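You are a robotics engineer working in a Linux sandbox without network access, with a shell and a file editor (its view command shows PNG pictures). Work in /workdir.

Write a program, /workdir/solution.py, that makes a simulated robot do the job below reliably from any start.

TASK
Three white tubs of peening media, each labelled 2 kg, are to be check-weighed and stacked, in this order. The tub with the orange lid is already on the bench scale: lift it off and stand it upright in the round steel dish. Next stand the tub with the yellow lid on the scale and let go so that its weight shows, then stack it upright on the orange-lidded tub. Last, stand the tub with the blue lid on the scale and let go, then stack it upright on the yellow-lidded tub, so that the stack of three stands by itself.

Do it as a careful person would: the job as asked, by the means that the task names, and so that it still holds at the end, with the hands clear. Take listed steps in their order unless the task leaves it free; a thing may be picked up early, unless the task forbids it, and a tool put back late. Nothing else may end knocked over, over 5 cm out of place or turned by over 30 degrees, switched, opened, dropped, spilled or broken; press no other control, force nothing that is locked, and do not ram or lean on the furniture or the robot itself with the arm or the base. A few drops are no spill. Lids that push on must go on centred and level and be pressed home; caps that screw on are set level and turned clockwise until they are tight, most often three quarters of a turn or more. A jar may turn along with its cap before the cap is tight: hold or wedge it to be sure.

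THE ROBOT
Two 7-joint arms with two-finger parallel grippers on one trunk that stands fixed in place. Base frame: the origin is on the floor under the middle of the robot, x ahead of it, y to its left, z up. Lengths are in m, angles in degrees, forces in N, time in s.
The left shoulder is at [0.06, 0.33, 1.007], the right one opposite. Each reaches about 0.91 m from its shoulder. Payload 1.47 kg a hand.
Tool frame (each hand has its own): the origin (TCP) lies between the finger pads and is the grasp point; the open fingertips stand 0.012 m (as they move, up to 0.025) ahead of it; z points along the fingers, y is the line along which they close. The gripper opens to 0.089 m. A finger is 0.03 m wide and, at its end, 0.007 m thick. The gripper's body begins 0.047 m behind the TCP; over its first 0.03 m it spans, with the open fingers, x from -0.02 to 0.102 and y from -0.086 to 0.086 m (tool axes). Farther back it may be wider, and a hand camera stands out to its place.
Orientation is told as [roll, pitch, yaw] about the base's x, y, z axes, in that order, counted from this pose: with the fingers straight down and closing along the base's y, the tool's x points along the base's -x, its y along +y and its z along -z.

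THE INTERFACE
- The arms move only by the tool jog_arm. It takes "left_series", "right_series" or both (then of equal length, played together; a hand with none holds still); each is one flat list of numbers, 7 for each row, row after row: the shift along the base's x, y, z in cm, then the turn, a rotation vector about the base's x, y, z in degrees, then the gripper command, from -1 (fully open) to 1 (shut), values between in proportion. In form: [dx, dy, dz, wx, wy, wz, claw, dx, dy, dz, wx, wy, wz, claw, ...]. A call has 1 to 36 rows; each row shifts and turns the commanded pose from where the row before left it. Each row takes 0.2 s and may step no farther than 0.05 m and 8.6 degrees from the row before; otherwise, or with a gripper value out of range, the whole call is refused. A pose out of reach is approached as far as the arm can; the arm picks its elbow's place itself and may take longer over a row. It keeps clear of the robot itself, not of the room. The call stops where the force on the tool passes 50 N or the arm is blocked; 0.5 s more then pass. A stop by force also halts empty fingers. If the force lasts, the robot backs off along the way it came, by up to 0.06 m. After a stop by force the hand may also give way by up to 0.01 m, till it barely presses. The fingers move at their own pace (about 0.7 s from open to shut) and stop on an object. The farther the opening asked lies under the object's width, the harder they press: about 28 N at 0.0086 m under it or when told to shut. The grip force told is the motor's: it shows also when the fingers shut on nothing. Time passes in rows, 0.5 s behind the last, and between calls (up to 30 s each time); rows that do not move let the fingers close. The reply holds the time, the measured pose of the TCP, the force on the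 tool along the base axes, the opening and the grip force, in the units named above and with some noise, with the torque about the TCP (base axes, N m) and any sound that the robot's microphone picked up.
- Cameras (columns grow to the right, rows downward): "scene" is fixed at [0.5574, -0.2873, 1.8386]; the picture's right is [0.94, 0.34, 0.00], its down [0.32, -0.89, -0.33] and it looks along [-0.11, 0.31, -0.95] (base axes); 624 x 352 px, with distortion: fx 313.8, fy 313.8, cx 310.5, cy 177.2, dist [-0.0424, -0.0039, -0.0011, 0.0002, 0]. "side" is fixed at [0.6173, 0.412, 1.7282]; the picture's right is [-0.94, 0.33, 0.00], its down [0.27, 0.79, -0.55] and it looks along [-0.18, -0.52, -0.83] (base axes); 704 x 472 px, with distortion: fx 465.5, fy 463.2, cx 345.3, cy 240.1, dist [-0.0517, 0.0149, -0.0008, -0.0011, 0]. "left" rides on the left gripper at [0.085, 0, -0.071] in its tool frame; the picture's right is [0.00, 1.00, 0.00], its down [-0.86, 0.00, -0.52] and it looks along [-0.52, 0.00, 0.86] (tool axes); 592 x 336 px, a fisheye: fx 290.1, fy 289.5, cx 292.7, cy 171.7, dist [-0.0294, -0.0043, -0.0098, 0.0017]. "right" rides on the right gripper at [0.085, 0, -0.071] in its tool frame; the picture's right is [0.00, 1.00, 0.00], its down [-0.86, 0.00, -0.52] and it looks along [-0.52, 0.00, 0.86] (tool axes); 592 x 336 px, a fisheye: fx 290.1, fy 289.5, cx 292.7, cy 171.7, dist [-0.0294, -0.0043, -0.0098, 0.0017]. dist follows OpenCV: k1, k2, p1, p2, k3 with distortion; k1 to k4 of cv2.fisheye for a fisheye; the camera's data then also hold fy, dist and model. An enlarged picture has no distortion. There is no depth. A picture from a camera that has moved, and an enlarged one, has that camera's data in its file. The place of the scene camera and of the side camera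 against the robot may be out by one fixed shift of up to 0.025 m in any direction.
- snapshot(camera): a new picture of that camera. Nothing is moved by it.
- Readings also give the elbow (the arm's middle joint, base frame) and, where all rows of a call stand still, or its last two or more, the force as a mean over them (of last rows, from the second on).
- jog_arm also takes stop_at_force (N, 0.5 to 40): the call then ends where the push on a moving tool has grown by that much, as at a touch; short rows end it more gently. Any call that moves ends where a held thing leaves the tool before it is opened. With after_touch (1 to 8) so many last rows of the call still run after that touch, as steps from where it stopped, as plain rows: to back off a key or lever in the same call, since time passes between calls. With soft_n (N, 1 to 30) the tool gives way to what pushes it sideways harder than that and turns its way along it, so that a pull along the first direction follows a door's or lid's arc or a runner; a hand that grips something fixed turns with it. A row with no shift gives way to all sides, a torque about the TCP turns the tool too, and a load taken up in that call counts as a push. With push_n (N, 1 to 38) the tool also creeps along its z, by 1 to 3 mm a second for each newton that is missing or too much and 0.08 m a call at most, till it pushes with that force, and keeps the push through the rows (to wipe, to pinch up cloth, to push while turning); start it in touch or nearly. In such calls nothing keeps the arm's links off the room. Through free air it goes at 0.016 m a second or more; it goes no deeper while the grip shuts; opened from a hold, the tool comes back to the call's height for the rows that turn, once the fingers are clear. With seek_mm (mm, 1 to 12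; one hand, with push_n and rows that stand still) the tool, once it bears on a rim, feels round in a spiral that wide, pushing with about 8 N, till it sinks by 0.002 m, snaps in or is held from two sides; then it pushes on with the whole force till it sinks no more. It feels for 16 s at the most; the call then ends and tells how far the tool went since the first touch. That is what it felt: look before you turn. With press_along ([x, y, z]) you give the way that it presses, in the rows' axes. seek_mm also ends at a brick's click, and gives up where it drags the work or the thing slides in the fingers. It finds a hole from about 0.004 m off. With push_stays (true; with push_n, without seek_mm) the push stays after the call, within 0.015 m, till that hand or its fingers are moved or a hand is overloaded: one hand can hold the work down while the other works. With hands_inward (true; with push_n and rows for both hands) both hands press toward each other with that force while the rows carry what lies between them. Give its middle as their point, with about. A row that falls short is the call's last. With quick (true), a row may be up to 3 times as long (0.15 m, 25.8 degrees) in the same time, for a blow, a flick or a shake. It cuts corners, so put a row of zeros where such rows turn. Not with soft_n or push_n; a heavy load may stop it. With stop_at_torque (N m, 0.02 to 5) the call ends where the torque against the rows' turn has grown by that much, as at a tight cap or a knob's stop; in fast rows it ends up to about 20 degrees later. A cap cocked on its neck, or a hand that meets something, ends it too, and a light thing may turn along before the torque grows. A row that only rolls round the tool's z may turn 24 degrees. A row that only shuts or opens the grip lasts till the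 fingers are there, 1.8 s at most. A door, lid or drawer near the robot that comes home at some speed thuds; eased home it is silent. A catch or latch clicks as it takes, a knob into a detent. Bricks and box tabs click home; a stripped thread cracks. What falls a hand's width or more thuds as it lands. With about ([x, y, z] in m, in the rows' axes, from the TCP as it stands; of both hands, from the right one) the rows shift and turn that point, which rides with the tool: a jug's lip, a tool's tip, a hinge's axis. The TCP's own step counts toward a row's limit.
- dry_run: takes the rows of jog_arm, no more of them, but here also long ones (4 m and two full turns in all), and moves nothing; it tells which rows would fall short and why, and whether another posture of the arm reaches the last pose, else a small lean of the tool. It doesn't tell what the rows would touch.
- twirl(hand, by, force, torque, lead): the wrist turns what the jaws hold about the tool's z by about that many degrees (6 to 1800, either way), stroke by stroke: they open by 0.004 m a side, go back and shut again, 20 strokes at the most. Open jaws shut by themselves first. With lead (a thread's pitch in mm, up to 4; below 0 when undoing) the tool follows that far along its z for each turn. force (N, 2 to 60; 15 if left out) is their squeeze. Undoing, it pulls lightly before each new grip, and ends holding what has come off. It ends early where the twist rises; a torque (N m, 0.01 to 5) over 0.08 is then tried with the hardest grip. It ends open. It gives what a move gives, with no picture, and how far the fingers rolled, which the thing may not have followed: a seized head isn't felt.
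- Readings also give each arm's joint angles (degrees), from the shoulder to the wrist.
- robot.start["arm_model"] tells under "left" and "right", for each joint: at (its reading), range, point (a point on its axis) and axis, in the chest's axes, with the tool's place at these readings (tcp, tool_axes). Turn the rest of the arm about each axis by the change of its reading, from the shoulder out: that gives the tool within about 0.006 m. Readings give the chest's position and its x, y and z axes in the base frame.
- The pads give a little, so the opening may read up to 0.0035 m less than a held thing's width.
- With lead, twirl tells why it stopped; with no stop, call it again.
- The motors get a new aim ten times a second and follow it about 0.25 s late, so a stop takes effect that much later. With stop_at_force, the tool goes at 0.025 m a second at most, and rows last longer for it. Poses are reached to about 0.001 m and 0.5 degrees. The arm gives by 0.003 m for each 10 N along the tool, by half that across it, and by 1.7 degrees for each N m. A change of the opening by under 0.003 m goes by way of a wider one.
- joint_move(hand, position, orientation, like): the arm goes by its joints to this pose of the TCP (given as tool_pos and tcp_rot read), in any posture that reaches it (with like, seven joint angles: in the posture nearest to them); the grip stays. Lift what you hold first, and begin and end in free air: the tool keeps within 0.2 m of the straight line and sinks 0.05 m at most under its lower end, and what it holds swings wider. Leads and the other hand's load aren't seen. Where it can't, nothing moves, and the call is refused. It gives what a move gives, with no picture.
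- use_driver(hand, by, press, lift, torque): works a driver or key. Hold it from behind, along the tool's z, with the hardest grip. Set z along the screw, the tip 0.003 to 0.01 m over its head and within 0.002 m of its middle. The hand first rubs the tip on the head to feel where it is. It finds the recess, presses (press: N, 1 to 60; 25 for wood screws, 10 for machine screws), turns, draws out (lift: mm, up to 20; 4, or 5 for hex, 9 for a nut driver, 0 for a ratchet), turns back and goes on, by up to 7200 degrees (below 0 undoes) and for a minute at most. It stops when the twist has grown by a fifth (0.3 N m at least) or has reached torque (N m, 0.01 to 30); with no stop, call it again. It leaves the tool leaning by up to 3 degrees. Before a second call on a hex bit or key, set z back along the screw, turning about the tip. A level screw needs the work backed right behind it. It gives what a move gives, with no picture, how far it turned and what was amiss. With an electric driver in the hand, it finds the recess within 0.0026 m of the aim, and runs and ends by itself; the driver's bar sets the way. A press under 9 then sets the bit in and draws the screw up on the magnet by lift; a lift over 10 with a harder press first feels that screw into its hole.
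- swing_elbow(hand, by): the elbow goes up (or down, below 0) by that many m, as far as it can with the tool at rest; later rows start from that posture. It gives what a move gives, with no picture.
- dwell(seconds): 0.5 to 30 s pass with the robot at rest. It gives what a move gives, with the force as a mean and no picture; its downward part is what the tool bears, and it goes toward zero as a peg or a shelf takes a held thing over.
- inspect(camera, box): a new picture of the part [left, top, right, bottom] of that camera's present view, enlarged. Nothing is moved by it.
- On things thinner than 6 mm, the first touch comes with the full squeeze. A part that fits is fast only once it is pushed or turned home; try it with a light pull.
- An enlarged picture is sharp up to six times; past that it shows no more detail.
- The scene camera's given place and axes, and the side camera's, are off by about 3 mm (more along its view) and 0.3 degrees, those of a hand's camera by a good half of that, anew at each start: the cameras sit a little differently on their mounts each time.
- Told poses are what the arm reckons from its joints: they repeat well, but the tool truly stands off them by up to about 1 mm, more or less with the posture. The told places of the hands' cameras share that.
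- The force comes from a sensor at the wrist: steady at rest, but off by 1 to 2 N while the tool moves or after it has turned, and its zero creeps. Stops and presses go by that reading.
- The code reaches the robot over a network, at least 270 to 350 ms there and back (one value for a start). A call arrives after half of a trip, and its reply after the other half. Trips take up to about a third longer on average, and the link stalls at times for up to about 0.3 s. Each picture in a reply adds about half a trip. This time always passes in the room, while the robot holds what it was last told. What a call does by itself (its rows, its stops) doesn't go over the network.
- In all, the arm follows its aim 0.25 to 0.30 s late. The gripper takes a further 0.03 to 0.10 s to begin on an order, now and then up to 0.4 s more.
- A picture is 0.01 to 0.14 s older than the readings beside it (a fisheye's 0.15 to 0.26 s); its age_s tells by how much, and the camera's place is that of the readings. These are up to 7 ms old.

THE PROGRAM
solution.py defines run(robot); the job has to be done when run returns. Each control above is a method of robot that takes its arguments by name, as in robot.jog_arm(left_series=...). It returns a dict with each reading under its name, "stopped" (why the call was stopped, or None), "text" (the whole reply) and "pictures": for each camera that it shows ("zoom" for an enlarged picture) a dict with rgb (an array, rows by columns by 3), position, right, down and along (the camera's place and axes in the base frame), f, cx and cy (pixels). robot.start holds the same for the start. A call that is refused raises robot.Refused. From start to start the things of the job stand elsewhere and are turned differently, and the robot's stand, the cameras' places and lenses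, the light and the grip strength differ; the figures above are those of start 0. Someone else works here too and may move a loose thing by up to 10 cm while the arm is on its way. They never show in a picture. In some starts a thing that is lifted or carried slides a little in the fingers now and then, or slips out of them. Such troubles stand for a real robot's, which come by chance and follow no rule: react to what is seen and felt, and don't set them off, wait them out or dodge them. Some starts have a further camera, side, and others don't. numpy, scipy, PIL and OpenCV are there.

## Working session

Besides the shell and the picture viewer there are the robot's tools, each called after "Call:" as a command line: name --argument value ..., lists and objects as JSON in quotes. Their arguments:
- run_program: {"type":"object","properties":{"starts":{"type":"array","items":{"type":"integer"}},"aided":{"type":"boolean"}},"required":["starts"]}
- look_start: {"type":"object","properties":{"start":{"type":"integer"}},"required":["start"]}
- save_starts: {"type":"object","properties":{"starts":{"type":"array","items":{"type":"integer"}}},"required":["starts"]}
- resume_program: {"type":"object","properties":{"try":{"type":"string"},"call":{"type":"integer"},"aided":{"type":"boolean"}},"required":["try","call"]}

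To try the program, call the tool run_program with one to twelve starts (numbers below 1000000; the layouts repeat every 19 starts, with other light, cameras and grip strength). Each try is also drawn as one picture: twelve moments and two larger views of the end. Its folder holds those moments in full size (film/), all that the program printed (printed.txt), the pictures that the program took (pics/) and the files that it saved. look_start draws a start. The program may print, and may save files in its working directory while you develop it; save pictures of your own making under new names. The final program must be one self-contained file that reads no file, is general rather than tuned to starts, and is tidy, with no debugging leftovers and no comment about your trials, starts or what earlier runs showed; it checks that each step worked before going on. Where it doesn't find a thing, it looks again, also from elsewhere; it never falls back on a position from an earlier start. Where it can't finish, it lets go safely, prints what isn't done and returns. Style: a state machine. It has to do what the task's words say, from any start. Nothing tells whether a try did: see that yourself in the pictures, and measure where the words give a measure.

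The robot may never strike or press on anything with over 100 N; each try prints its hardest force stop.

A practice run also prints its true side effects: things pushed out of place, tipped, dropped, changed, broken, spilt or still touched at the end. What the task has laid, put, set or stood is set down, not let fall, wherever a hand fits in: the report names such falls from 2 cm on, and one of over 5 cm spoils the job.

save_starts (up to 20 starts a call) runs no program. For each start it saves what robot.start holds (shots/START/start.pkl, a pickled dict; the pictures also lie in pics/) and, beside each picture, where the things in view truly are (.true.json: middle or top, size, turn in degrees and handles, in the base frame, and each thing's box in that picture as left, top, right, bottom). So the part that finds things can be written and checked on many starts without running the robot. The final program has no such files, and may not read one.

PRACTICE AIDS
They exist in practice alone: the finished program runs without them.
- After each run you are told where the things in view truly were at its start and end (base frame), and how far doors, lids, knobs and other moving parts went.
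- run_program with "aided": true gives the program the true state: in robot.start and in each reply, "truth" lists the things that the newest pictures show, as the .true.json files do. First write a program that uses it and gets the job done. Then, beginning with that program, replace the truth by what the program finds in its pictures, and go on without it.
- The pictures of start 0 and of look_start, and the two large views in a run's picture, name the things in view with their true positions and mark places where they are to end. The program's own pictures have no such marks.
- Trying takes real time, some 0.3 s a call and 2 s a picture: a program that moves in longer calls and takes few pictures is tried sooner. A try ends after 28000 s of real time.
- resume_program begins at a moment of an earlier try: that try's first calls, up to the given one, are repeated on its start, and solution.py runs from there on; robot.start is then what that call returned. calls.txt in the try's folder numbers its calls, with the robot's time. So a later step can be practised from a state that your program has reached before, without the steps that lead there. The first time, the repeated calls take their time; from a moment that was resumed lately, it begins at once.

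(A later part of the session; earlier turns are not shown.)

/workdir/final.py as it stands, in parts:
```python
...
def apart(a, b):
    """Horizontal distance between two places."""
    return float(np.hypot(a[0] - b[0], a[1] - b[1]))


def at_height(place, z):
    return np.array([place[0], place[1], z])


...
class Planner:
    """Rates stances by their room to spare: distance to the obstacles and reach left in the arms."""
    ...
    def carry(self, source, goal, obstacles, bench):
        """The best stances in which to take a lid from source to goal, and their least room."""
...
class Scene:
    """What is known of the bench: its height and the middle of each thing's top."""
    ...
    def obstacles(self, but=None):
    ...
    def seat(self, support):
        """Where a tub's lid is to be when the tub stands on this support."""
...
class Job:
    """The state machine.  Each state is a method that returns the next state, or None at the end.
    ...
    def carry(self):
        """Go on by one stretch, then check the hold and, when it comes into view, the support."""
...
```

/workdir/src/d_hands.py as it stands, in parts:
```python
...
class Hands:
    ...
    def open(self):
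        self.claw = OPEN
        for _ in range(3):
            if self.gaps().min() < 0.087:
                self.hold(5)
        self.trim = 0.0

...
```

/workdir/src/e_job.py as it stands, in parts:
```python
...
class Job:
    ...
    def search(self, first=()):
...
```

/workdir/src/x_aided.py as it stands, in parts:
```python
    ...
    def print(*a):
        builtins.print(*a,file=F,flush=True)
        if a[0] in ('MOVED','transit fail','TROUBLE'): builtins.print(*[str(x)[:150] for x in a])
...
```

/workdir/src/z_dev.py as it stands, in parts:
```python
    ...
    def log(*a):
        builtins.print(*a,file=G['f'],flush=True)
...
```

Call:
run_program --starts '[3,1,2]' --aided true

```text
start 3: the program ran to its end; ended at 363 s after 168 calls; force stops 0; side effects: none; picture: runs/014_start3/film.png
truly, at the start (base frame, m): coarse steel shot tub middle [0.53, -0.07, 0.928], turned -90.0 degrees; steel parts dish middle [0.55, 0.11, 0.871], turned -90.0 degrees; fine steel shot tub middle [0.55, 0.25, 0.91], turned -90.0 degrees; bench scale middle [0.53, -0.07, 0.859], turned -90.0 degrees; ceramic bead tub middle [0.54, -0.23, 0.91], turned -90.0 degrees; bench scale tare button middle [0.444, -0.125, 0.869], slid to -0.0 (shut 0.0, open 0.002)
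truly, at the end (base frame, m): coarse steel shot tub middle [0.55, 0.109, 0.924], turned -120.0 degrees; steel parts dish middle [0.55, 0.11, 0.871], turned -90.0 degrees; fine steel shot tub middle [0.55, 0.11, 1.044], turned -87.0 degrees; bench scale middle [0.53, -0.07, 0.859], turned -90.0 degrees; ceramic bead tub middle [0.548, 0.11, 1.164], turned -131.0 degrees; bench scale tare button middle [0.444, -0.125, 0.869], slid to -0.0 (shut 0.0, open 0.002)
truly, parts that move: bench scale tare button slides from 0 (shut) to 2 (open) mm: -0 at the start, -0 to -0 on the way, -0 at the end; stop button slides from 0 (shut) to 4 (open) mm: -0 at the start, -0 to -0 on the way, -0 at the end; start button slides from 0 (shut) to 4 (open) mm: -0 at the start, -0 to -0 on the way, -0 at the end
Done: the tubs are weighed and stand stacked in the dish.
tries [1, 1, 1, 1, 1, 1] {'search': 1, 'turn_back': 0} t 361.9

start 1: the program ran to its end; ended at 363 s after 176 calls; force stops 0; side effects: none; picture: runs/014_start1/film.png
truly, at the start (base frame, m): coarse steel shot tub middle [0.58, -0.12, 0.928], turned -90.0 degrees; steel parts dish middle [0.6, 0.06, 0.871], turned -90.0 degrees; fine steel shot tub middle [0.6, 0.2, 0.91], turned -90.0 degrees; bench scale middle [0.58, -0.12, 0.859], turned -90.0 degrees; ceramic bead tub middle [0.59, -0.28, 0.91], turned -90.0 degrees; bench scale tare button middle [0.494, -0.175, 0.869], slid to -0.0 (shut 0.0, open 0.002)
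truly, at the end (base frame, m): coarse steel shot tub middle [0.602, 0.06, 0.924], turned -85.0 degrees; steel parts dish middle [0.6, 0.059, 0.871], turned -90.0 degrees; fine steel shot tub middle [0.601, 0.061, 1.044], turned -80.0 degrees; bench scale middle [0.58, -0.12, 0.859], turned -90.0 degrees; ceramic bead tub middle [0.602, 0.063, 1.164], turned -120.0 degrees; bench scale tare button middle [0.494, -0.175, 0.869], slid to -0.0 (shut 0.0, open 0.002)
truly, parts that move: bench scale tare button slides from 0 (shut) to 2 (open) mm: -0 at the start, -0 to -0 on the way, -0 at the end; start button slides from 0 (shut) to 4 (open) mm: -0 at the start, -0 to -0 on the way, -0 at the end; main switch turns from 0 (shut) to 90 (open) degrees: 90 at the start, 90 to 90 on the way, 90 at the end; stop button slides from 0 (shut) to 4 (open) mm: -0 at the start, -0 to -0 on the way, -0 at the end
Done: the tubs are weighed and stand stacked in the dish.
tries [1, 1, 1, 1, 1, 1] {'search': 1, 'turn_back': 0} t 361.9

start 2: the program ran to its end; ended at 412 s after 194 calls; force stops 0; side effects: none; picture: runs/014_start2/film.png
truly, at the start (base frame, m): coarse steel shot tub middle [0.53, -0.12, 0.928], turned -90.0 degrees; steel parts dish middle [0.55, 0.06, 0.871], turned -90.0 degrees; fine steel shot tub middle [0.55, 0.2, 0.91], turned -90.0 degrees; bench scale middle [0.53, -0.12, 0.859], turned -90.0 degrees; ceramic bead tub middle [0.54, -0.28, 0.91], turned -90.0 degrees; bench scale tare button middle [0.444, -0.175, 0.869], slid to -0.0 (shut 0.0, open 0.002)
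truly, at the end (base frame, m): coarse steel shot tub middle [0.549, 0.059, 0.924], turned -110.0 degrees; steel parts dish middle [0.55, 0.06, 0.871], turned -90.0 degrees; fine steel shot tub middle [0.55, 0.058, 1.044], turned -24.0 degrees; bench scale middle [0.53, -0.12, 0.859], turned -90.0 degrees; ceramic bead tub middle [0.55, 0.055, 1.164], turned -126.0 degrees; bench scale tare button middle [0.444, -0.175, 0.869], slid to -0.0 (shut 0.0, open 0.002)
truly, parts that move: bench scale tare button slides from 0 (shut) to 2 (open) mm: -0 at the start, -0 to -0 on the way, -0 at the end; stop button slides from 0 (shut) to 4 (open) mm: -0 at the start, -0 to -0 on the way, -0 at the end; main switch turns from 0 (shut) to 90 (open) degrees: 90 at the start, 90 to 90 on the way, 90 at the end; start button slides from 0 (shut) to 4 (open) mm: -0 at the start, -0 to -0 on the way, -0 at the end
Done: the tubs are weighed and stand stacked in the dish.
tries [1, 1, 3, 1, 1, 1] {'search': 1, 'turn_back': 0} t 411.1
```

```bash
cd /workdir && cat > lg.py <<'E'
import sys,re
# lg.py file [from_call to_call]
L=open(sys.argv[1]).read().split('\n'); a,b=(int(x) for x in sys.argv[2:4]) if len(sys.argv)>2 else (0,9999)
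n=0
for l in L:
    m=re.match(r'\s+#(\d+)',l)
    if m: n=int(m.group(1))
    if a<=n<=b:
        l=re.sub(r'stopped in row (\d+) \((\w)\w+ hand\): ',r'STOP\1\2 ',l).replace('the force on the tool changed by as much as wa','force').replace(', ',',').replace(' trim 0.0','').replace('gap 0.0889 0.0889','')
        print(re.sub(' +',' ',l)[:190])
E
python3 lg.py runs/014_start2/log.txt 0 125
```

```text
begin None None done 0
 #1 t=4.4 tcp[461,0,1209] F[[-0.1,1.0,-0.7],[0.5,0.4,0.4]] 
search None None done 0
 #2 t=7.1 tcp[480,0,1210] F[[-0.2,0.9,-0.8],[0.5,0.3,0.4]] 
 sees orange [532,-124,983] err [2,-4,-5]
 sees yellow [549,193,983] err [-1,-7,13]
 sees blue [540,-274,983] err [0,6,13]
 sees dish [550,59,891] err [0,-1,-1]
 sees scale [531,-122,867] err [1,-2,-1]
next_step None None done 0
check_goal orange dish done 0
 #5 t=16.2 tcp[553,60,1027] F[[-0.3,1.0,-0.6],[0.5,0.3,0.4]] 
 sees dish [549,58,891] err [-1,-2,-1]
approach orange dish done 0
 #8 t=22.4 tcp[534,-122,1027] F[[-0.3,1.1,-0.6],[0.3,0.1,0.2]] 
 sees orange [531,-121,987] err [1,-1,-1]
grip orange dish done 0 [125. -50.] [40. 50.] 7
 #11 t=26.6 tcp[532,-120,1032] F[[-0.2,1.2,-0.7],[0.3,0.1,0.1]] 
 #12 t=31.7 tcp[532,-120,978] F[[0.1,-0.2,0.3],[-0.1,0.0,-0.0]] 
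 #15 t=35.3 tcp[532,-120,978] F[[-0.0,-0.3,-0.2],[-0.9,-1.7,1.9]] gap 0.0775 0.0764 true [531,-120,988] tilt 0 
lift orange dish done 0
 #16 t=37.9 tcp[532,-120,982] F[[-0.4,1.1,-8.7],[0.5,-1.0,-12.0]] gap 0.0775 0.0764 true [531,-120,993] tilt 1 
carry orange dish done 0
 #17 t=41.9 tcp[539,-60,1018] F[[1.3,1.4,-9.8],[-1.1,-1.3,-10.4]] gap 0.0775 0.076 true [538,-60,1029] tilt 1 
carry orange dish done 0
 #20 t=46.6 tcp[551,59,1018] F[[-0.0,1.0,-10.8],[0.1,-0.6,-9.5]] gap 0.0775 0.076 true [549,59,1029] tilt 1 
lower orange dish done 0
 #25 t=51.1 tcp[550,59,1018] F[[0.4,0.7,-10.4],[-0.4,-0.7,-10.0]] gap 0.0775 0.076 true [549,59,1029] tilt 1 
 #26 t=54.8 tcp[550,60,976] F[[0.4,2.1,-10.4],[-0.4,-1.7,-9.8]] gap 0.0775 0.076 true [549,60,987] tilt 1 
 #27 t=57.0 tcp[550,59,975] F[[-0.5,1.4,-8.0],[0.8,-1.5,-9.0]] gap 0.0775 0.076 true [549,59,986] tilt 1 
 #28 t=59.1 tcp[550,59,975] F[[1.7,0.0,-5.1],[-0.2,-1.7,-5.0]] gap 0.0775 0.076 true [549,59,985] tilt 1 
 #29 t=61.2 tcp[550,58,974] F[[2.3,-1.7,-1.7],[0.2,-1.7,0.7]] gap 0.0775 0.076 true [549,59,984] tilt 0 
release orange dish done 0
 #30 t=64.2 tcp[550,58,974] F[[-0.0,0.6,-0.8],[0.6,0.1,-0.4]] 
 #31 t=67.7 tcp[552,60,1027] F[[0.1,0.5,-0.3],[0.3,-0.2,0.5]] 
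 sees orange [549,58,981] err [0,0,-3]
verify orange dish done 0
 sees orange [549,57,983] err [0,-1,-1]
next_step orange dish done 1
check_goal yellow scale done 1
 #34 t=74.5 tcp[527,-136,1034] F[[0.0,0.5,-0.7],[0.3,-0.2,0.2]] 
 sees scale [530,-121,867] err [0,-1,-1]
approach yellow scale done 1
 #37 t=82.8 tcp[547,194,1029] F[[-0.0,0.3,-0.4],[0.3,-0.2,0.2]] 
 sees yellow [551,198,971] err [1,-2,1]
grip yellow scale done 1 [ 60. -125.] [55. 35.] 12
 #40 t=89.8 tcp[549,200,1017] F[[0.1,-0.0,-0.3],[0.5,-0.0,0.4]] 
 #41 t=94.9 tcp[550,200,963] F[[-0.3,0.1,-0.2],[0.2,-0.2,0.1]] 
 #44 t=98.5 tcp[549,200,963] F[[-2.6,1.0,0.6],[-0.5,1.9,0.1]] gap 0.0768 0.0775 true [551,200,970] tilt 0 
lift yellow scale done 1
 #45 t=101.0 tcp[550,199,968] F[[-0.6,0.5,-12.0],[0.4,-0.5,-8.3]] gap 0.0768 0.0775 true [552,199,975] tilt 1 
carry yellow scale done 1
 #46 t=105.5 tcp[414,199,997] F[[-0.5,-0.7,-11.4],[0.7,0.7,-8.9]] gap 0.0768 0.0775 true [416,199,1006] tilt 1 
carry yellow scale done 1
 #47 t=111.7 tcp[415,-2,997] F[[-0.9,5.4,-7.2],[0.6,-5.1,-13.4]] gap 0.0741 0.0775 true [417,-5,1002] tilt 0 
carry yellow scale done 1
 #48 t=115.3 tcp[415,-137,996] F[[-2.3,5.4,-6.8],[1.7,-5.2,-13.7]] gap 0.0741 0.0775 trim 0.6 true [417,-139,1002] tilt 0 
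carry yellow scale done 1
 #51 t=120.8 tcp[528,-137,996] F[[-0.1,3.4,-8.6],[0.0,-2.9,-12.0]] gap 0.0741 0.0775 trim 1.3 true [531,-139,1001] tilt 0 
lower yellow scale done 1
 #56 t=125.4 tcp[526,-133,996] F[[-0.4,3.3,-8.7],[0.1,-3.2,-11.7]] gap 0.0741 0.0775 trim 1.3 true [529,-135,1001] tilt 0 
 #57 t=127.9 tcp[526,-133,984] F[[-1.0,3.5,-8.6],[1.1,-3.0,-11.7]] gap 0.0741 0.0775 trim 1.3 true [528,-135,990] tilt 0 
 #58 t=130.0 tcp[526,-133,983] F[[-0.8,3.4,-8.6],[1.1,-2.9,-11.9]] gap 0.0741 0.0775 trim 1.3 true [529,-135,988] tilt 0 
 #59 t=132.1 tcp[526,-133,983] F[[-1.1,4.0,-6.0],[-0.1,-3.5,-7.5]] gap 0.0741 0.0775 trim 1.3 true [529,-135,988] tilt 0 
 #60 t=134.2 tcp[526,-133,983] F[[0.3,3.1,-5.1],[-0.9,-3.8,-5.4]] gap 0.0741 0.0775 trim 1.3 true [529,-135,988] tilt 0 
 #61 t=136.3 tcp[526,-133,983] F[[-0.3,3.6,-2.8],[-2.2,-4.7,-1.4]] gap 0.0741 0.0775 trim 1.3 true [529,-134,988] tilt 0 
release yellow scale done 1
 #62 t=138.5 tcp[525,-132,979] F[[0.1,0.8,-0.4],[-0.4,-0.5,-0.4]] trim 1.3 
 #63 t=142.0 tcp[524,-133,1035] F[[0.2,0.1,-0.1],[-0.3,0.1,-0.1]] 
 sees yellow [526,-132,987] err [-3,3,-1]
verify yellow scale done 1
 #64 t=144.8 tcp[524,-133,1034] F[[0.2,0.2,0.0],[-0.3,0.2,-0.1]] 
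 sees yellow [530,-136,988] err [1,-1,0]
next_step yellow scale done 2
check_goal yellow orange done 2
 #67 t=150.8 tcp[549,57,1150] F[[0.2,0.2,0.2],[-0.0,0.4,-0.1]] 
 sees orange [550,57,983] err [1,-1,-1]
 sees dish [549,58,891] err [-1,-2,-1]
approach yellow orange done 2
 #70 t=156.6 tcp[530,-136,1035] F[[0.5,0.0,0.0],[-0.1,0.2,-0.2]] 
 sees yellow [529,-136,988] err [0,-1,0]
grip yellow orange done 2 [100. -80.] [50. 40.] 8
 #73 t=160.5 tcp[530,-136,1034] F[[0.5,0.1,0.1],[-0.1,0.5,-0.1]] 
 #74 t=165.7 tcp[530,-136,980] F[[0.2,-0.0,0.1],[-0.2,0.1,-0.0]] 
 #77 t=169.3 tcp[530,-136,980] F[[0.1,0.1,-0.0],[-0.3,-0.1,0.0]] gap 0.0779 0.0756 true [530,-134,988] tilt 0 
lift yellow orange done 2
 #78 t=171.8 tcp[530,-137,985] F[[-0.0,2.4,-9.4],[0.2,-2.4,-11.3]] gap 0.0779 0.0756 true [530,-135,993] tilt 0 
carry yellow orange done 2
 #79 t=173.7 tcp[530,-138,1040] F[[0.0,0.5,-0.5],[-0.1,-1.0,0.4]] gap 0.0095 0.0 true [512,-71,988] tilt 0 STOP6l the held thing left the tool; the commanded p 
release yellow orange done 2
 #80 t=175.6 tcp[529,-137,1039] F[[-0.1,0.1,-0.3],[0.2,-0.2,-0.1]] 
 #81 t=179.1 tcp[530,-137,1094] F[[-0.2,0.1,-0.3],[0.1,-0.1,-0.1]] 
 sees yellow [530,-138,1050] err [18,-67,62]
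verify yellow orange done 2
 sees yellow [513,-72,989] err [1,-1,1]
next_step yellow orange done 2
check_goal yellow orange done 2
 #84 t=185.3 tcp[543,54,1147] F[[-0.3,0.1,-0.2],[0.2,-0.1,-0.2]] 
 sees orange [550,57,983] err [1,-1,-1]
 sees dish [550,58,891] err [0,-2,-1]
approach yellow orange done 2
 #87 t=191.3 tcp[508,-78,1033] F[[-0.3,0.1,-0.0],[-0.2,0.0,-0.4]] 
 sees yellow [514,-72,988] err [2,-1,0]
grip yellow orange done 2 [150. -45.] [45. 45.] 7
 #90 t=195.1 tcp[509,-77,1032] F[[-0.3,0.2,0.0],[0.0,-0.2,-0.2]] 
 #91 t=200.2 tcp[510,-75,977] F[[0.4,0.0,-0.2],[0.2,0.2,-0.0]] 
 #94 t=203.6 tcp[510,-75,978] F[[-0.2,-1.8,0.0],[0.2,0.3,0.3]] gap 0.0775 0.0771 true [512,-71,988] tilt 0 
lift yellow orange done 2
 #95 t=206.1 tcp[509,-74,980] F[[1.2,-3.0,-9.6],[-1.1,3.1,-11.1]] gap 0.0775 0.0771 true [511,-70,991] tilt 0 
carry yellow orange done 2
 #96 t=208.3 tcp[511,-73,1033] F[[-0.3,-0.1,-0.2],[0.4,-0.2,0.6]] gap 0.0 0.0 true [582,-128,988] tilt 0 STOP7l the held thing left the tool; the commanded p 
release yellow orange done 2
 #97 t=210.2 tcp[511,-73,1032] F[[-0.1,-0.1,-0.1],[0.0,0.0,-0.1]] 
 #98 t=213.7 tcp[509,-75,1088] F[[-0.1,0.0,0.0],[-0.2,-0.1,-0.2]] 
 sees yellow [514,-70,1043] err [-68,58,55]
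verify yellow orange done 2
 sees yellow [584,-129,986] err [2,-1,-2]
next_step yellow orange done 2
check_goal yellow orange done 2
 #101 t=219.8 tcp[550,57,1148] F[[0.2,-0.3,0.0],[-0.0,-0.1,0.1]] 
 sees orange [550,57,983] err [1,-1,-1]
 sees dish [549,58,891] err [-1,-2,-1]
approach yellow orange done 2
 #104 t=225.7 tcp[584,-130,1031] F[[0.3,-0.4,0.1],[0.1,0.2,-0.0]] 
 sees yellow [583,-129,988] err [1,-1,0]
grip yellow orange done 2 [110. -70.] [45. 45.] 8
 #107 t=230.0 tcp[583,-129,1033] F[[0.2,-0.2,0.1],[0.0,0.1,-0.1]] 
 #108 t=235.1 tcp[583,-129,978] F[[-0.5,0.2,-0.2],[0.1,-0.1,0.0]] 
 #111 t=238.5 tcp[583,-129,978] F[[-0.2,0.1,-0.0],[-0.0,-0.1,0.2]] gap 0.0771 0.076 true [582,-128,988] tilt 0 
lift yellow orange done 2
 #112 t=241.1 tcp[583,-130,983] F[[0.2,0.5,-9.4],[-0.4,-0.4,-11.2]] gap 0.0771 0.076 true [583,-128,993] tilt 0 
carry yellow orange done 2
 #113 t=244.5 tcp[583,-129,1111] F[[-0.8,-1.1,-8.8],[0.5,1.0,-11.5]] gap 0.0771 0.076 true [583,-129,1122] tilt 1 
carry yellow orange done 2
 #114 t=247.2 tcp[572,-68,1111] F[[-1.0,-1.1,-9.3],[0.5,1.0,-11.1]] gap 0.0771 0.076 true [572,-67,1122] tilt 1 
carry yellow orange done 2
 #117 t=252.7 tcp[549,57,1111] F[[0.6,-0.9,-10.6],[-0.6,0.9,-10.0]] gap 0.0771 0.076 true [549,58,1122] tilt 1 
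lower yellow orange done 2
 #122 t=257.0 tcp[550,57,1111] F[[0.9,-1.9,-11.1],[-1.1,1.8,-9.2]] gap 0.0771 0.076 true [549,57,1122] tilt 1 
 #123 t=259.7 tcp[550,57,1096] F[[1.5,-0.4,-11.5],[-1.5,0.7,-8.6]] gap 0.0771 0.076 true [550,58,1107] tilt 1 
 #124 t=261.8 tcp[550,57,1094] F[[1.0,-0.4,-11.3],[-0.9,0.8,-8.5]] gap 0.0771 0.076 true [550,58,1105] tilt 1 
 #125 t=264.0 tcp[550,57,1094] F[[0.9,-2.4,-8.2],[-1.2,1.5,-5.8]] gap 0.0771 0.076 true [550,58,1104] tilt 0 
```

View /workdir/runs/014_start2/film.png

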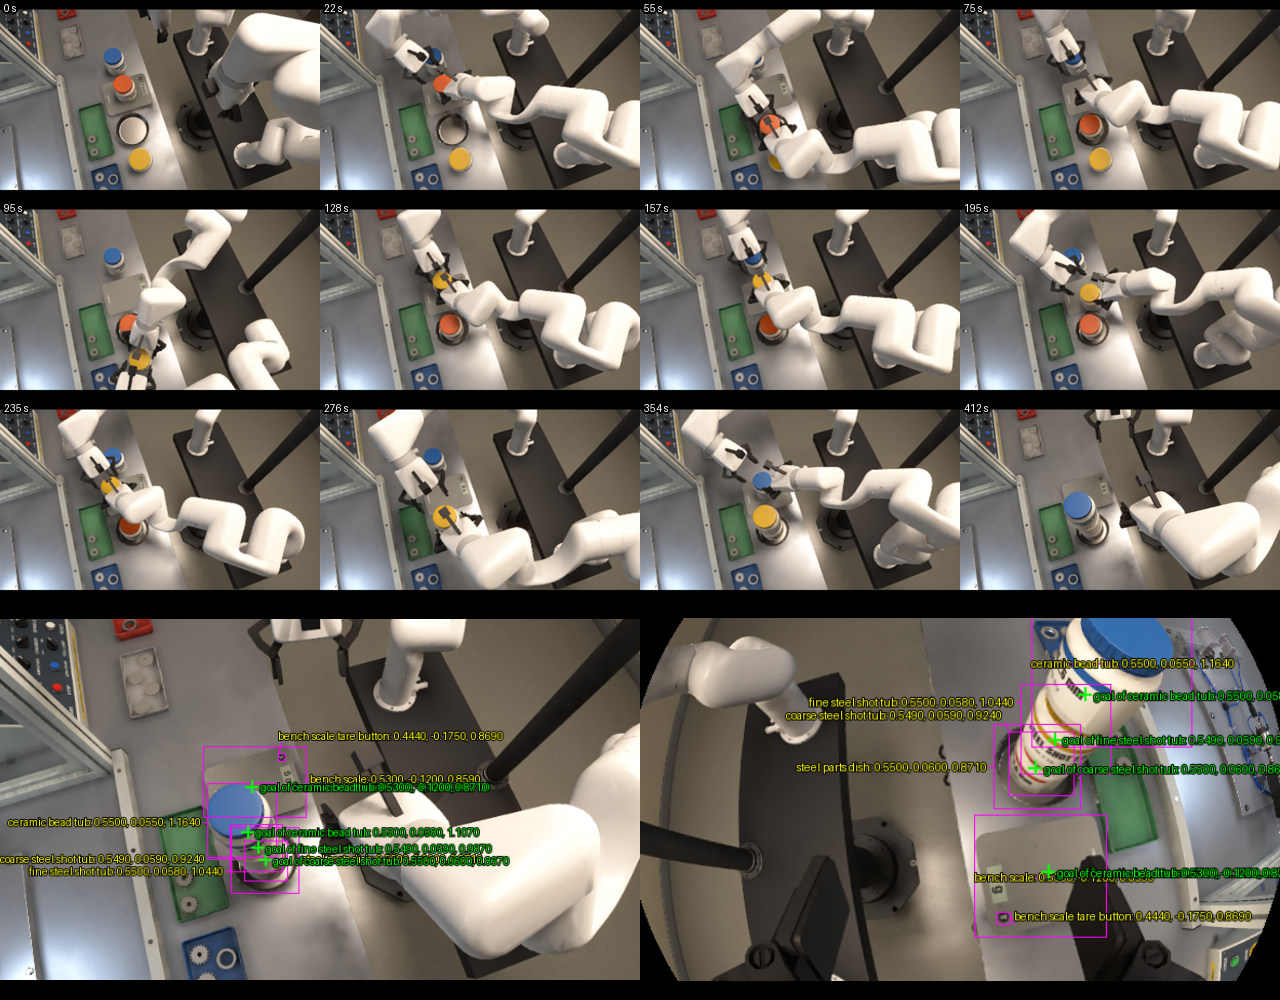

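```bash
cd /workdir && cat > sm.py <<'E'
import sys,re,glob
# one line per carry: min gaps, max load, stops
for d in sys.argv[1:]:
  for f in sorted(glob.glob(d+'/log.txt')):
    print(f); out=[]; cur=None
    for l in open(f):
        w=l.split()
        if l.startswith('grip'): cur=dict(n=w[1][0]+'>'+w[2][0],g=[],m=0,s=[],t=0,lat=0); out.append(cur)
        m=re.search(r'#(\d+) .*F(\[\[.*?\]\]) gap (\S+) (\S+)',l)
        if m and cur:
            F=eval(m.group(2)); g=(float(m.group(3)),float(m.group(4)))
            if max(g)<0.087:
                cur['g'].append(g); cur['m']=max(cur['m'],-F[0][2],-F[1][2]); cur['lat']=max(cur['lat'],(F[0][0]**2+F[0][1]**2)**.5)
                t=re.search(r'tilt (\d+)',l); cur['t']=max(cur['t'],int(t.group(1)) if t else 0)
            if 'stopped' in l: cur['s'].append('#'+m.group(1)+('LOST' if 'left the tool' in l else 'F' if 'force' in l else l[l.index('stopped'):][:60]))
        if '!!' in l or l.startswith(('turn_back','let_go','make_room')) or (l.startswith('search') and out): (cur['s'] if cur else out).append(l.strip()[:70] if '!!' in l else w[0])
    for c in out:
        if isinstance(c,str): print('  ',c); continue
        g=c['g'] or [(0,0)]
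        print(f"  {c['n']} gap {g[0][0]*1e3:.0f}/{g[0][1]*1e3:.0f}>{g[-1][0]*1e3:.0f}/{g[-1][1]*1e3:.0f} load {c['m']:.1f} lat {c['lat']:.0f} tilt {c['t']}",*c['s'])
E
python3 sm.py 'runs/014_start*'
```

```text
runs/014_start1/log.txt
  o>d gap 78/77>78/77 load 12.4 lat 3 tilt 0
  y>s gap 77/76>74/74 load 15.2 lat 7 tilt 3
  y>o gap 78/79>78/79 load 14.0 lat 9 tilt 1
  b>s gap 76/77>75/77 load 16.0 lat 6 tilt 1
  b>y gap 78/78>78/74 load 15.8 lat 8 tilt 2
runs/014_start2/log.txt
  o>d gap 78/76>78/76 load 12.0 lat 3 tilt 1
  y>s gap 77/78>74/78 load 13.7 lat 6 tilt 1
  y>o gap 78/76>10/0 load 11.3 lat 2 tilt 0 #79LOST
  y>o gap 78/77>0/0 load 11.1 lat 3 tilt 0 #96LOST
  y>o gap 77/76>77/76 load 11.5 lat 3 tilt 1
  b>s gap 77/76>77/76 load 11.8 lat 3 tilt 1
  b>y gap 78/76>77/76 load 11.2 lat 3 tilt 2
runs/014_start3/log.txt
  o>d gap 78/77>78/76 load 12.2 lat 3 tilt 2
  y>s gap 77/77>76/76 load 13.2 lat 4 tilt 2
  y>o gap 78/77>77/77 load 15.5 lat 4 tilt 1
  b>s gap 77/77>77/77 load 11.9 lat 3 tilt 1
  b>y gap 77/76>77/76 load 11.5 lat 5 tilt 1
```

```bash
cd /workdir && cat > p8.py <<'E'
exec(open('final.py').read())
import pickle,time,sys
st=pickle.load(open('shots/0/start.pkl','rb')); P=Planner(st)
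def scene(sx,sy,step):
    S=Scene(); S.bench=.85; sc=np.array([sx,sy,.868])
    S.places=dict(scale=sc,orange=sc+[0,0,.12],blue=sc+[.01,-.16,.102],yellow=sc+[.02,.32,.102],dish=sc+[.02,.18,.024])
    for tub,sup in Job.STEPS[:step]: S.places[tub]=S.seat(sup)
    return S
if __name__=='__main__':
  sx=float(sys.argv[1]); sy=-.07
  for step,(tub,sup) in enumerate(Job.STEPS):
    print(sx,tub,sup)
    on=step in(0,2,4)
    for dx in ((.06,0,-.06) if on else (.09,0,-.09)):
        row=[]
        for dy in ((.07,.05,.025,0,-.05) if on else (.1,.05,0,-.02,-.05,-.1)):
            S=scene(sx,sy,step); base=S.places['scale'] if on else S.places[tub]
            S.places[tub]=at_height(base+[dx,dy,0],S.places[tub][2]); p=S.places[tub]
            if apart(p,S.places['dish'])<.115 or (not on and abs(p[1]-sy)<.133): row.append('   x'); continue
            way,room=P.carry(p,S.seat(sup),S.obstacles(tub),.85); row.append(f'{room*1e3:4.0f}')
        print('   dx',f'{dx:5}',*row)
E
(python3 p8.py .53 > /tmp/a.txt; python3 p8.py .58 > /tmp/b.txt) & python3 p8.py .63 > /tmp/c.txt; wait; paste /tmp/a.txt /tmp/b.txt /tmp/c.txt | column -t -s$'\t'
```

```text
bash: column: command not found
```

```bash
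cd /workdir && pr -m -t -w 130 /tmp/a.txt /tmp/b.txt /tmp/c.txt | expand
```

```text
0.53 orange dish                           0.58 orange dish                           0.63 orange dish
   dx  0.06   22   22   22   22   22          dx  0.06   28   28   28   28   19          dx  0.06   28   28   28   19   19
   dx     0    x   22   22   22   22          dx     0    x   28   28   26   22          dx     0    x   28   27   26   19
   dx -0.06   22   22   22   22   22          dx -0.06   28   28   28   28   22          dx -0.06   28   28   28   28   19
0.53 yellow scale                          0.58 yellow scale                          0.63 yellow scale
   dx  0.09   14   24   16   11    8    x     dx  0.09  -21    8    2   -1   -1    x     dx  0.09  -58  -35  -11  -11   -9    x
   dx     0   22   22   11    4    x    x     dx     0   22   22   11    4    x    x     dx     0   12   22   10    4    x    x
   dx -0.09   22   22   22   22   25    x     dx -0.09   22   22   22   22   25    x     dx -0.09   23   23   23   23   26    x
0.53 yellow orange                         0.58 yellow orange                         0.63 yellow orange
   dx  0.06   16   18   28   24   23          dx  0.06   16   18   25   24   23          dx  0.06   16   18   18   20   23
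   dx     0    x   18   25   30   23          dx     0    x   18   25   29   23          dx     0    x   18   25   23   23
   dx -0.06   26   28   31   34   23          dx -0.06   26   22   31   34   23          dx -0.06   27   22   31   27   23
0.53 blue scale                            0.58 blue scale                            0.63 blue scale
   dx  0.09    x    x   28   28   27   25     dx  0.09    x    x   22   28   25   -0     dx  0.09    x    x    9    2  -15  -38
   dx     0    x    x   28   28   27   26     dx     0    x    x   22   22   22   28     dx     0    x    x   16   16   16   14
   dx -0.09    x    x   28   28   28   28     dx -0.09    x    x   22   22   22   22     dx -0.09    x    x   16   16   16   16
0.53 blue yellow                           0.58 blue yellow                           0.63 blue yellow
   dx  0.06  -31  -21  -11    9   26          dx  0.06  -34  -24   -9   -0   25          dx  0.06  -34  -25  -37  -10    9
   dx     0    x   -8    9   26   23          dx     0    x   -8    2   19   24          dx     0    x  -27  -13    7   15
   dx -0.06   33   28   32   25   30          dx -0.06   24   24   24   24   24          dx -0.06   15   15   15   15   15
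```

Call:
run_program --starts '[9,10,11,13,14,15,16,17,18,19,20,21]' --aided true

```text
start 9: the program ran to its end; ended at 535 s after 258 calls; force stops 0; side effects: none; picture: runs/015_start9/film.png
truly, at the start (base frame, m): coarse steel shot tub middle [0.63, -0.07, 0.928], turned -90.0 degrees; steel parts dish middle [0.65, 0.11, 0.871], turned -90.0 degrees; fine steel shot tub middle [0.65, 0.25, 0.91], turned -90.0 degrees; bench scale middle [0.63, -0.07, 0.859], turned -90.0 degrees; ceramic bead tub middle [0.64, -0.23, 0.91], turned -90.0 degrees; bench scale tare button middle [0.544, -0.125, 0.869], slid to -0.0 (shut 0.0, open 0.002)
truly, at the end (base frame, m): coarse steel shot tub middle [0.649, 0.112, 0.924], turned -91.0 degrees; steel parts dish middle [0.65, 0.11, 0.871], turned -90.0 degrees; fine steel shot tub middle [0.649, 0.114, 1.044], turned -61.0 degrees; bench scale middle [0.631, -0.063, 0.859], turned -92.0 degrees; ceramic bead tub middle [0.648, 0.111, 1.164], turned -126.0 degrees; bench scale tare button middle [0.543, -0.115, 0.869], slid to -0.0 (shut 0.0, open 0.002)
truly, parts that move: bench scale tare button slides from 0 (shut) to 2 (open) mm: -0 at the start, -0 to -0 on the way, -0 at the end; start button slides from 0 (shut) to 4 (open) mm: -0 at the start, -0 to -0 on the way, -0 at the end; stop button slides from 0 (shut) to 4 (open) mm: -0 at the start, -0 to -0 on the way, -0 at the end
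Stopped: a step has failed too often. Not done: stand the blue-lidded tub on the yellow-lidded tub.
tries [1, 1, 1, 3, 1, 9] {'search': 9, 'turn_back': 1} t 535.0

start 10: the program ran to its end; ended at 635 s after 312 calls; force stops 0; side effects: none; picture: runs/015_start10/film.png
truly, at the start (base frame, m): coarse steel shot tub middle [0.58, -0.07, 0.928], turned -90.0 degrees; steel parts dish middle [0.6, 0.11, 0.871], turned -90.0 degrees; fine steel shot tub middle [0.6, 0.25, 0.91], turned -90.0 degrees; bench scale middle [0.58, -0.07, 0.859], turned -90.0 degrees; ceramic bead tub middle [0.59, -0.23, 0.91], turned -90.0 degrees; bench scale tare button middle [0.494, -0.125, 0.869], slid to -0.0 (shut 0.0, open 0.002)
truly, at the end (base frame, m): coarse steel shot tub middle [0.6, 0.11, 0.924], turned -85.0 degrees; steel parts dish middle [0.6, 0.11, 0.871], turned -90.0 degrees; fine steel shot tub middle [0.6, 0.11, 1.044], turned -59.0 degrees; bench scale middle [0.58, -0.07, 0.859], turned -90.0 degrees; ceramic bead tub middle [0.602, 0.111, 1.164], turned -124.0 degrees; bench scale tare button middle [0.494, -0.125, 0.869], slid to -0.0 (shut 0.0, open 0.002)
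truly, parts that move: bench scale tare button slides from 0 (shut) to 2 (open) mm: -0 at the start, -0 to -0 on the way, -0 at the end; start button slides from 0 (shut) to 4 (open) mm: -0 at the start, -0 to -0 on the way, -0 at the end; stop button slides from 0 (shut) to 4 (open) mm: -0 at the start, -0 to -0 on the way, -0 at the end; main switch turns from 0 (shut) to 90 (open) degrees: 90 at the start, 90 to 90 on the way, 90 at the end
Stopped: a step has failed too often. Not done: stand the blue-lidded tub on the yellow-lidded tub.
tries [1, 2, 1, 6, 1, 9] {'search': 9, 'turn_back': 0} t 635.2

start 11: the program ran to its end; ended at 429 s after 191 calls; force stops 0; side effects: none; picture: runs/015_start11/film.png
truly, at the start (base frame, m): coarse steel shot tub middle [0.58, -0.12, 0.928], turned -90.0 degrees; steel parts dish middle [0.6, 0.06, 0.871], turned -90.0 degrees; fine steel shot tub middle [0.6, 0.2, 0.91], turned -90.0 degrees; bench scale middle [0.58, -0.12, 0.859], turned -90.0 degrees; ceramic bead tub middle [0.59, -0.28, 0.91], turned -90.0 degrees
truly, at the end (base frame, m): coarse steel shot tub middle [0.598, 0.059, 0.924], turned -86.0 degrees; steel parts dish middle [0.6, 0.06, 0.871], turned -90.0 degrees; fine steel shot tub middle [0.598, 0.056, 1.044], turned -45.0 degrees; bench scale middle [0.58, -0.12, 0.859], turned -90.0 degrees; ceramic bead tub middle [0.598, 0.055, 1.164], turned -125.0 degrees; bench scale tare button middle [0.494, -0.175, 0.869], slid to -0.0 (shut 0.0, open 0.002)
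truly, parts that move: bench scale tare button slides from 0 (shut) to 2 (open) mm: -0 at the start, -0 to -0 on the way, -0 at the end; start button slides from 0 (shut) to 4 (open) mm: -0 at the start, -0 to -0 on the way, -0 at the end; main switch turns from 0 (shut) to 90 (open) degrees: 90 at the start, 90 to 90 on the way, 90 at the end; stop button slides from 0 (shut) to 4 (open) mm: -0 at the start, -0 to -0 on the way, -0 at the end
Done: the tubs are weighed and stand stacked in the dish.
tries [1, 1, 1, 1, 3, 1] {'search': 1, 'turn_back': 0} t 428.1

start 13: the program ran to its end; ended at 377 s after 178 calls; force stops 0; side effects: none; picture: runs/015_start13/film.png
truly, at the start (base frame, m): coarse steel shot tub middle [0.53, -0.07, 0.928], turned -90.0 degrees; steel parts dish middle [0.55, 0.11, 0.871], turned -90.0 degrees; fine steel shot tub middle [0.55, 0.25, 0.91], turned -90.0 degrees; bench scale middle [0.53, -0.07, 0.859], turned -90.0 degrees; ceramic bead tub middle [0.54, -0.23, 0.91], turned -90.0 degrees; bench scale tare button middle [0.444, -0.125, 0.869], slid to -0.0 (shut 0.0, open 0.002)
truly, at the end (base frame, m): coarse steel shot tub middle [0.551, 0.11, 0.924], turned -84.0 degrees; steel parts dish middle [0.55, 0.11, 0.871], turned -90.0 degrees; fine steel shot tub middle [0.551, 0.111, 1.044], turned -45.0 degrees; bench scale middle [0.53, -0.07, 0.859], turned -90.0 degrees; ceramic bead tub middle [0.551, 0.109, 1.164], turned -132.0 degrees; bench scale tare button middle [0.444, -0.125, 0.869], slid to -0.0 (shut 0.0, open 0.002)
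truly, parts that move: bench scale tare button slides from 0 (shut) to 2 (open) mm: -0 at the start, -0 to -0 on the way, -0 at the end; main switch turns from 0 (shut) to 90 (open) degrees: 90 at the start, 90 to 90 on the way, 90 at the end
Done: the tubs are weighed and stand stacked in the dish.
tries [1, 1, 1, 1, 1, 1] {'search': 1, 'turn_back': 0} t 375.9

start 14: the program ran to its end; ended at 485 s after 233 calls; force stops 0; side effects: none; picture: runs/015_start14/film.png
truly, at the start (base frame, m): coarse steel shot tub middle [0.63, -0.07, 0.928], turned -90.0 degrees; steel parts dish middle [0.65, 0.11, 0.871], turned -90.0 degrees; fine steel shot tub middle [0.65, 0.25, 0.91], turned -90.0 degrees; bench scale middle [0.63, -0.07, 0.859], turned -90.0 degrees; ceramic bead tub middle [0.64, -0.23, 0.91], turned -90.0 degrees
truly, at the end (base frame, m): coarse steel shot tub middle [0.651, 0.11, 0.924], turned -90.0 degrees; steel parts dish middle [0.65, 0.11, 0.871], turned -90.0 degrees; fine steel shot tub middle [0.651, 0.108, 1.044], turned -60.0 degrees; bench scale middle [0.63, -0.07, 0.859], turned -90.0 degrees; ceramic bead tub middle [0.65, 0.108, 1.164], turned -126.0 degrees; bench scale tare button middle [0.544, -0.125, 0.869], slid to -0.0 (shut 0.0, open 0.002)
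truly, parts that move: bench scale tare button slides from 0 (shut) to 2 (open) mm: -0 at the start, -0 to -0 on the way, -0 at the end; start button slides from 0 (shut) to 4 (open) mm: -0 at the start, -0 to -0 on the way, -0 at the end; stop button slides from 0 (shut) to 4 (open) mm: -0 at the start, -0 to -0 on the way, -0 at the end
Stopped: a step has failed too often. Not done: stand the blue-lidded tub on the yellow-lidded tub.
tries [1, 1, 1, 1, 1, 9] {'search': 9, 'turn_back': 0} t 485.1

start 15: the program ran to its end; ended at 486 s after 225 calls; force stops 0; side effects: none; picture: runs/015_start15/film.png
truly, at the start (base frame, m): coarse steel shot tub middle [0.58, -0.07, 0.928], turned -90.0 degrees; steel parts dish middle [0.6, 0.11, 0.871], turned -90.0 degrees; fine steel shot tub middle [0.6, 0.25, 0.91], turned -90.0 degrees; bench scale middle [0.58, -0.07, 0.859], turned -90.0 degrees; ceramic bead tub middle [0.59, -0.23, 0.91], turned -90.0 degrees; bench scale tare button middle [0.494, -0.125, 0.869], slid to -0.0 (shut 0.0, open 0.002)
truly, at the end (base frame, m): coarse steel shot tub middle [0.6, 0.111, 0.924], turned -75.0 degrees; steel parts dish middle [0.6, 0.11, 0.871], turned -90.0 degrees; fine steel shot tub middle [0.6, 0.11, 1.044], turned -48.0 degrees; bench scale middle [0.58, -0.07, 0.859], turned -90.0 degrees; ceramic bead tub middle [0.598, 0.109, 1.164], turned -124.0 degrees; bench scale tare button middle [0.494, -0.125, 0.869], slid to -0.0 (shut 0.0, open 0.002)
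truly, parts that move: bench scale tare button slides from 0 (shut) to 2 (open) mm: -0 at the start, -0 to -0 on the way, -0 at the end; start button slides from 0 (shut) to 4 (open) mm: -0 at the start, -0 to -0 on the way, -0 at the end; stop button slides from 0 (shut) to 4 (open) mm: -0 at the start, -0 to -0 on the way, -0 at the end; main switch turns from 0 (shut) to 90 (open) degrees: 90 at the start, 90 to 90 on the way, 90 at the end
Stopped: a step has failed too often. Not done: stand the blue-lidded tub on the yellow-lidded tub.
tries [1, 1, 1, 2, 1, 9] {'search': 9, 'turn_back': 0} t 485.5

start 16: the program ran to its end; ended at 455 s after 218 calls; force stops 0; side effects: none; picture: runs/015_start16/film.png
truly, at the start (base frame, m): coarse steel shot tub middle [0.63, -0.07, 0.928], turned -90.0 degrees; steel parts dish middle [0.65, 0.11, 0.871], turned -90.0 degrees; fine steel shot tub middle [0.65, 0.25, 0.91], turned -90.0 degrees; bench scale middle [0.63, -0.07, 0.859], turned -90.0 degrees; ceramic bead tub middle [0.64, -0.23, 0.91], turned -90.0 degrees; bench scale tare button middle [0.544, -0.125, 0.869], slid to -0.0 (shut 0.0, open 0.002)
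truly, at the end (base frame, m): coarse steel shot tub middle [0.648, 0.109, 0.924], turned -91.0 degrees; steel parts dish middle [0.65, 0.11, 0.871], turned -90.0 degrees; fine steel shot tub middle [0.646, 0.112, 1.044], turned -73.0 degrees; bench scale middle [0.63, -0.07, 0.859], turned -90.0 degrees; ceramic bead tub middle [0.645, 0.109, 1.164], turned -124.0 degrees; bench scale tare button middle [0.544, -0.125, 0.869], slid to -0.0 (shut 0.0, open 0.002)
truly, parts that move: bench scale tare button slides from 0 (shut) to 2 (open) mm: -0 at the start, -0 to -0 on the way, -0 at the end; start button slides from 0 (shut) to 4 (open) mm: -0 at the start, -0 to -0 on the way, -0 at the end; stop button slides from 0 (shut) to 4 (open) mm: -0 at the start, -0 to -0 on the way, -0 at the end
Stopped: a step has failed too often. Not done: stand the blue-lidded tub on the yellow-lidded tub.
tries [1, 1, 1, 1, 1, 9] {'search': 9, 'turn_back': 0} t 454.8

start 17: the program ran to its end; ended at 668 s after 311 calls; force stops 0; side effects: none; picture: runs/015_start17/film.png
truly, at the start (base frame, m): coarse steel shot tub middle [0.58, -0.07, 0.928], turned -90.0 degrees; steel parts dish middle [0.6, 0.11, 0.871], turned -90.0 degrees; fine steel shot tub middle [0.6, 0.25, 0.91], turned -90.0 degrees; bench scale middle [0.58, -0.07, 0.859], turned -90.0 degrees; ceramic bead tub middle [0.59, -0.23, 0.91], turned -90.0 degrees; bench scale tare button middle [0.494, -0.125, 0.869], slid to -0.0 (shut 0.0, open 0.002)
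truly, at the end (base frame, m): coarse steel shot tub middle [0.602, 0.109, 0.924], turned -75.0 degrees; steel parts dish middle [0.6, 0.11, 0.871], turned -90.0 degrees; fine steel shot tub middle [0.601, 0.107, 1.044], turned -63.0 degrees; bench scale middle [0.58, -0.07, 0.859], turned -90.0 degrees; ceramic bead tub middle [0.601, 0.104, 1.164], turned -124.0 degrees; bench scale tare button middle [0.494, -0.125, 0.869], slid to -0.0 (shut 0.0, open 0.002)
truly, parts that move: bench scale tare button slides from 0 (shut) to 2 (open) mm: -0 at the start, -0 to -0 on the way, -0 at the end; start button slides from 0 (shut) to 4 (open) mm: -0 at the start, -0 to -0 on the way, -0 at the end; main switch turns from 0 (shut) to 90 (open) degrees: 90 at the start, 90 to 90 on the way, 90 at the end; stop button slides from 0 (shut) to 4 (open) mm: -0 at the start, -0 to -0 on the way, -0 at the end
Stopped: a step has failed too often. Not done: stand the blue-lidded tub on the yellow-lidded tub.
tries [1, 1, 3, 1, 3, 9] {'search': 9, 'turn_back': 1} t 668.1

start 18: the program ran to its end; ended at 305 s after 141 calls; force stops 0; side effects: none; picture: runs/015_start18/film.png
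truly, at the start (base frame, m): coarse steel shot tub middle [0.58, -0.07, 0.928], turned -90.0 degrees; steel parts dish middle [0.6, 0.11, 0.871], turned -90.0 degrees; fine steel shot tub middle [0.6, 0.25, 0.91], turned -90.0 degrees; bench scale middle [0.58, -0.07, 0.859], turned -90.0 degrees; ceramic bead tub middle [0.59, -0.23, 0.91], turned -90.0 degrees; bench scale tare button middle [0.494, -0.125, 0.869], slid to -0.0 (shut 0.0, open 0.002)
truly, at the end (base frame, m): coarse steel shot tub middle [0.602, 0.108, 0.924], turned -98.0 degrees; steel parts dish middle [0.6, 0.11, 0.871], turned -90.0 degrees; fine steel shot tub middle [0.482, -0.08, 0.928], turned -61.0 degrees; bench scale middle [0.58, -0.07, 0.859], turned -90.0 degrees; ceramic bead tub middle [0.59, -0.23, 0.91], turned -90.0 degrees; bench scale tare button middle [0.494, -0.125, 0.867], slid to 0.002 (shut 0.0, open 0.002)
truly, parts that move: bench scale tare button slides from 0 (shut) to 2 (open) mm: -0 at the start, -0 to 2 on the way, 2 at the end
Stopped: I see no scale. Not done: stand the yellow-lidded tub on the scale; stand the yellow-lidded tub on the orange-lidded tub; stand the blue-lidded tub on the scale; stand the blue-lidded tub on the yellow-lidded tub.
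tries [3, 2, 0, 0, 0, 0] {'search': 2, 'turn_back': 1} t 305.2

start 19: the program ran to its end; ended at 371 s after 178 calls; force stops 0; side effects: none; picture: runs/015_start19/film.png
truly, at the start (base frame, m): coarse steel shot tub middle [0.63, -0.12, 0.928], turned -90.0 degrees; steel parts dish middle [0.65, 0.06, 0.871], turned -90.0 degrees; fine steel shot tub middle [0.65, 0.2, 0.91], turned -90.0 degrees; bench scale middle [0.63, -0.12, 0.859], turned -90.0 degrees; ceramic bead tub middle [0.64, -0.28, 0.91], turned -90.0 degrees
truly, at the end (base frame, m): coarse steel shot tub middle [0.651, 0.061, 0.924], turned -85.0 degrees; steel parts dish middle [0.65, 0.06, 0.871], turned -90.0 degrees; fine steel shot tub middle [0.651, 0.06, 1.044], turned -65.0 degrees; bench scale middle [0.63, -0.12, 0.859], turned -90.0 degrees; ceramic bead tub middle [0.651, 0.061, 1.164], turned -120.0 degrees; bench scale tare button middle [0.544, -0.175, 0.869], slid to -0.0 (shut 0.0, open 0.002)
truly, parts that move: bench scale tare button slides from 0 (shut) to 2 (open) mm: -0 at the start, -0 to -0 on the way, -0 at the end; start button slides from 0 (shut) to 4 (open) mm: -0 at the start, -0 to -0 on the way, -0 at the end; stop button slides from 0 (shut) to 4 (open) mm: -0 at the start, -0 to -0 on the way, -0 at the end
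Done: the tubs are weighed and stand stacked in the dish.
tries [1, 1, 1, 1, 1, 1] {'search': 1, 'turn_back': 0} t 369.3

start 20: the program ran to its end; ended at 370 s after 174 calls; force stops 0; side effects: none; picture: runs/015_start20/film.png
truly, at the start (base frame, m): coarse steel shot tub middle [0.58, -0.12, 0.928], turned -90.0 degrees; steel parts dish middle [0.6, 0.06, 0.871], turned -90.0 degrees; fine steel shot tub middle [0.6, 0.2, 0.91], turned -90.0 degrees; bench scale middle [0.58, -0.12, 0.859], turned -90.0 degrees; ceramic bead tub middle [0.59, -0.28, 0.91], turned -90.0 degrees
truly, at the end (base frame, m): coarse steel shot tub middle [0.603, 0.063, 0.924], turned -90.0 degrees; steel parts dish middle [0.6, 0.06, 0.871], turned -90.0 degrees; fine steel shot tub middle [0.602, 0.063, 1.044], turned -79.0 degrees; bench scale middle [0.58, -0.12, 0.859], turned -90.0 degrees; ceramic bead tub middle [0.602, 0.063, 1.164], turned -119.0 degrees; bench scale tare button middle [0.494, -0.175, 0.869], slid to -0.0 (shut 0.0, open 0.002)
truly, parts that move: bench scale tare button slides from 0 (shut) to 2 (open) mm: -0 at the start, -0 to -0 on the way, -0 at the end; start button slides from 0 (shut) to 4 (open) mm: -0 at the start, -0 to -0 on the way, -0 at the end; main switch turns from 0 (shut) to 90 (open) degrees: 90 at the start, 90 to 90 on the way, 90 at the end; stop button slides from 0 (shut) to 4 (open) mm: -0 at the start, -0 to -0 on the way, -0 at the end
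Done: the tubs are weighed and stand stacked in the dish.
tries [1, 1, 1, 1, 1, 1] {'search': 1, 'turn_back': 0} t 368.6

start 21: the program ran to its end; ended at 367 s after 171 calls; force stops 0; side effects: none; picture: runs/015_start21/film.png
truly, at the start (base frame, m): coarse steel shot tub middle [0.53, -0.12, 0.928], turned -90.0 degrees; steel parts dish middle [0.55, 0.06, 0.871], turned -90.0 degrees; fine steel shot tub middle [0.55, 0.2, 0.91], turned -90.0 degrees; bench scale middle [0.53, -0.12, 0.859], turned -90.0 degrees; ceramic bead tub middle [0.54, -0.28, 0.91], turned -90.0 degrees; bench scale tare button middle [0.444, -0.175, 0.869], slid to -0.0 (shut 0.0, open 0.002)
truly, at the end (base frame, m): coarse steel shot tub middle [0.553, 0.056, 0.924], turned -118.0 degrees; steel parts dish middle [0.55, 0.06, 0.871], turned -90.0 degrees; fine steel shot tub middle [0.554, 0.056, 1.044], turned -50.0 degrees; bench scale middle [0.53, -0.12, 0.859], turned -90.0 degrees; ceramic bead tub middle [0.555, 0.056, 1.164], turned -126.0 degrees; bench scale tare button middle [0.444, -0.175, 0.869], slid to -0.0 (shut 0.0, open 0.002)
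truly, parts that move: bench scale tare button slides from 0 (shut) to 2 (open) mm: -0 at the start, -0 to -0 on the way, -0 at the end; start button slides from 0 (shut) to 4 (open) mm: -0 at the start, -0 to -0 on the way, -0 at the end
Done: the tubs are weighed and stand stacked in the dish.
tries [1, 1, 1, 1, 1, 1] {'search': 1, 'turn_back': 0} t 365.9
```

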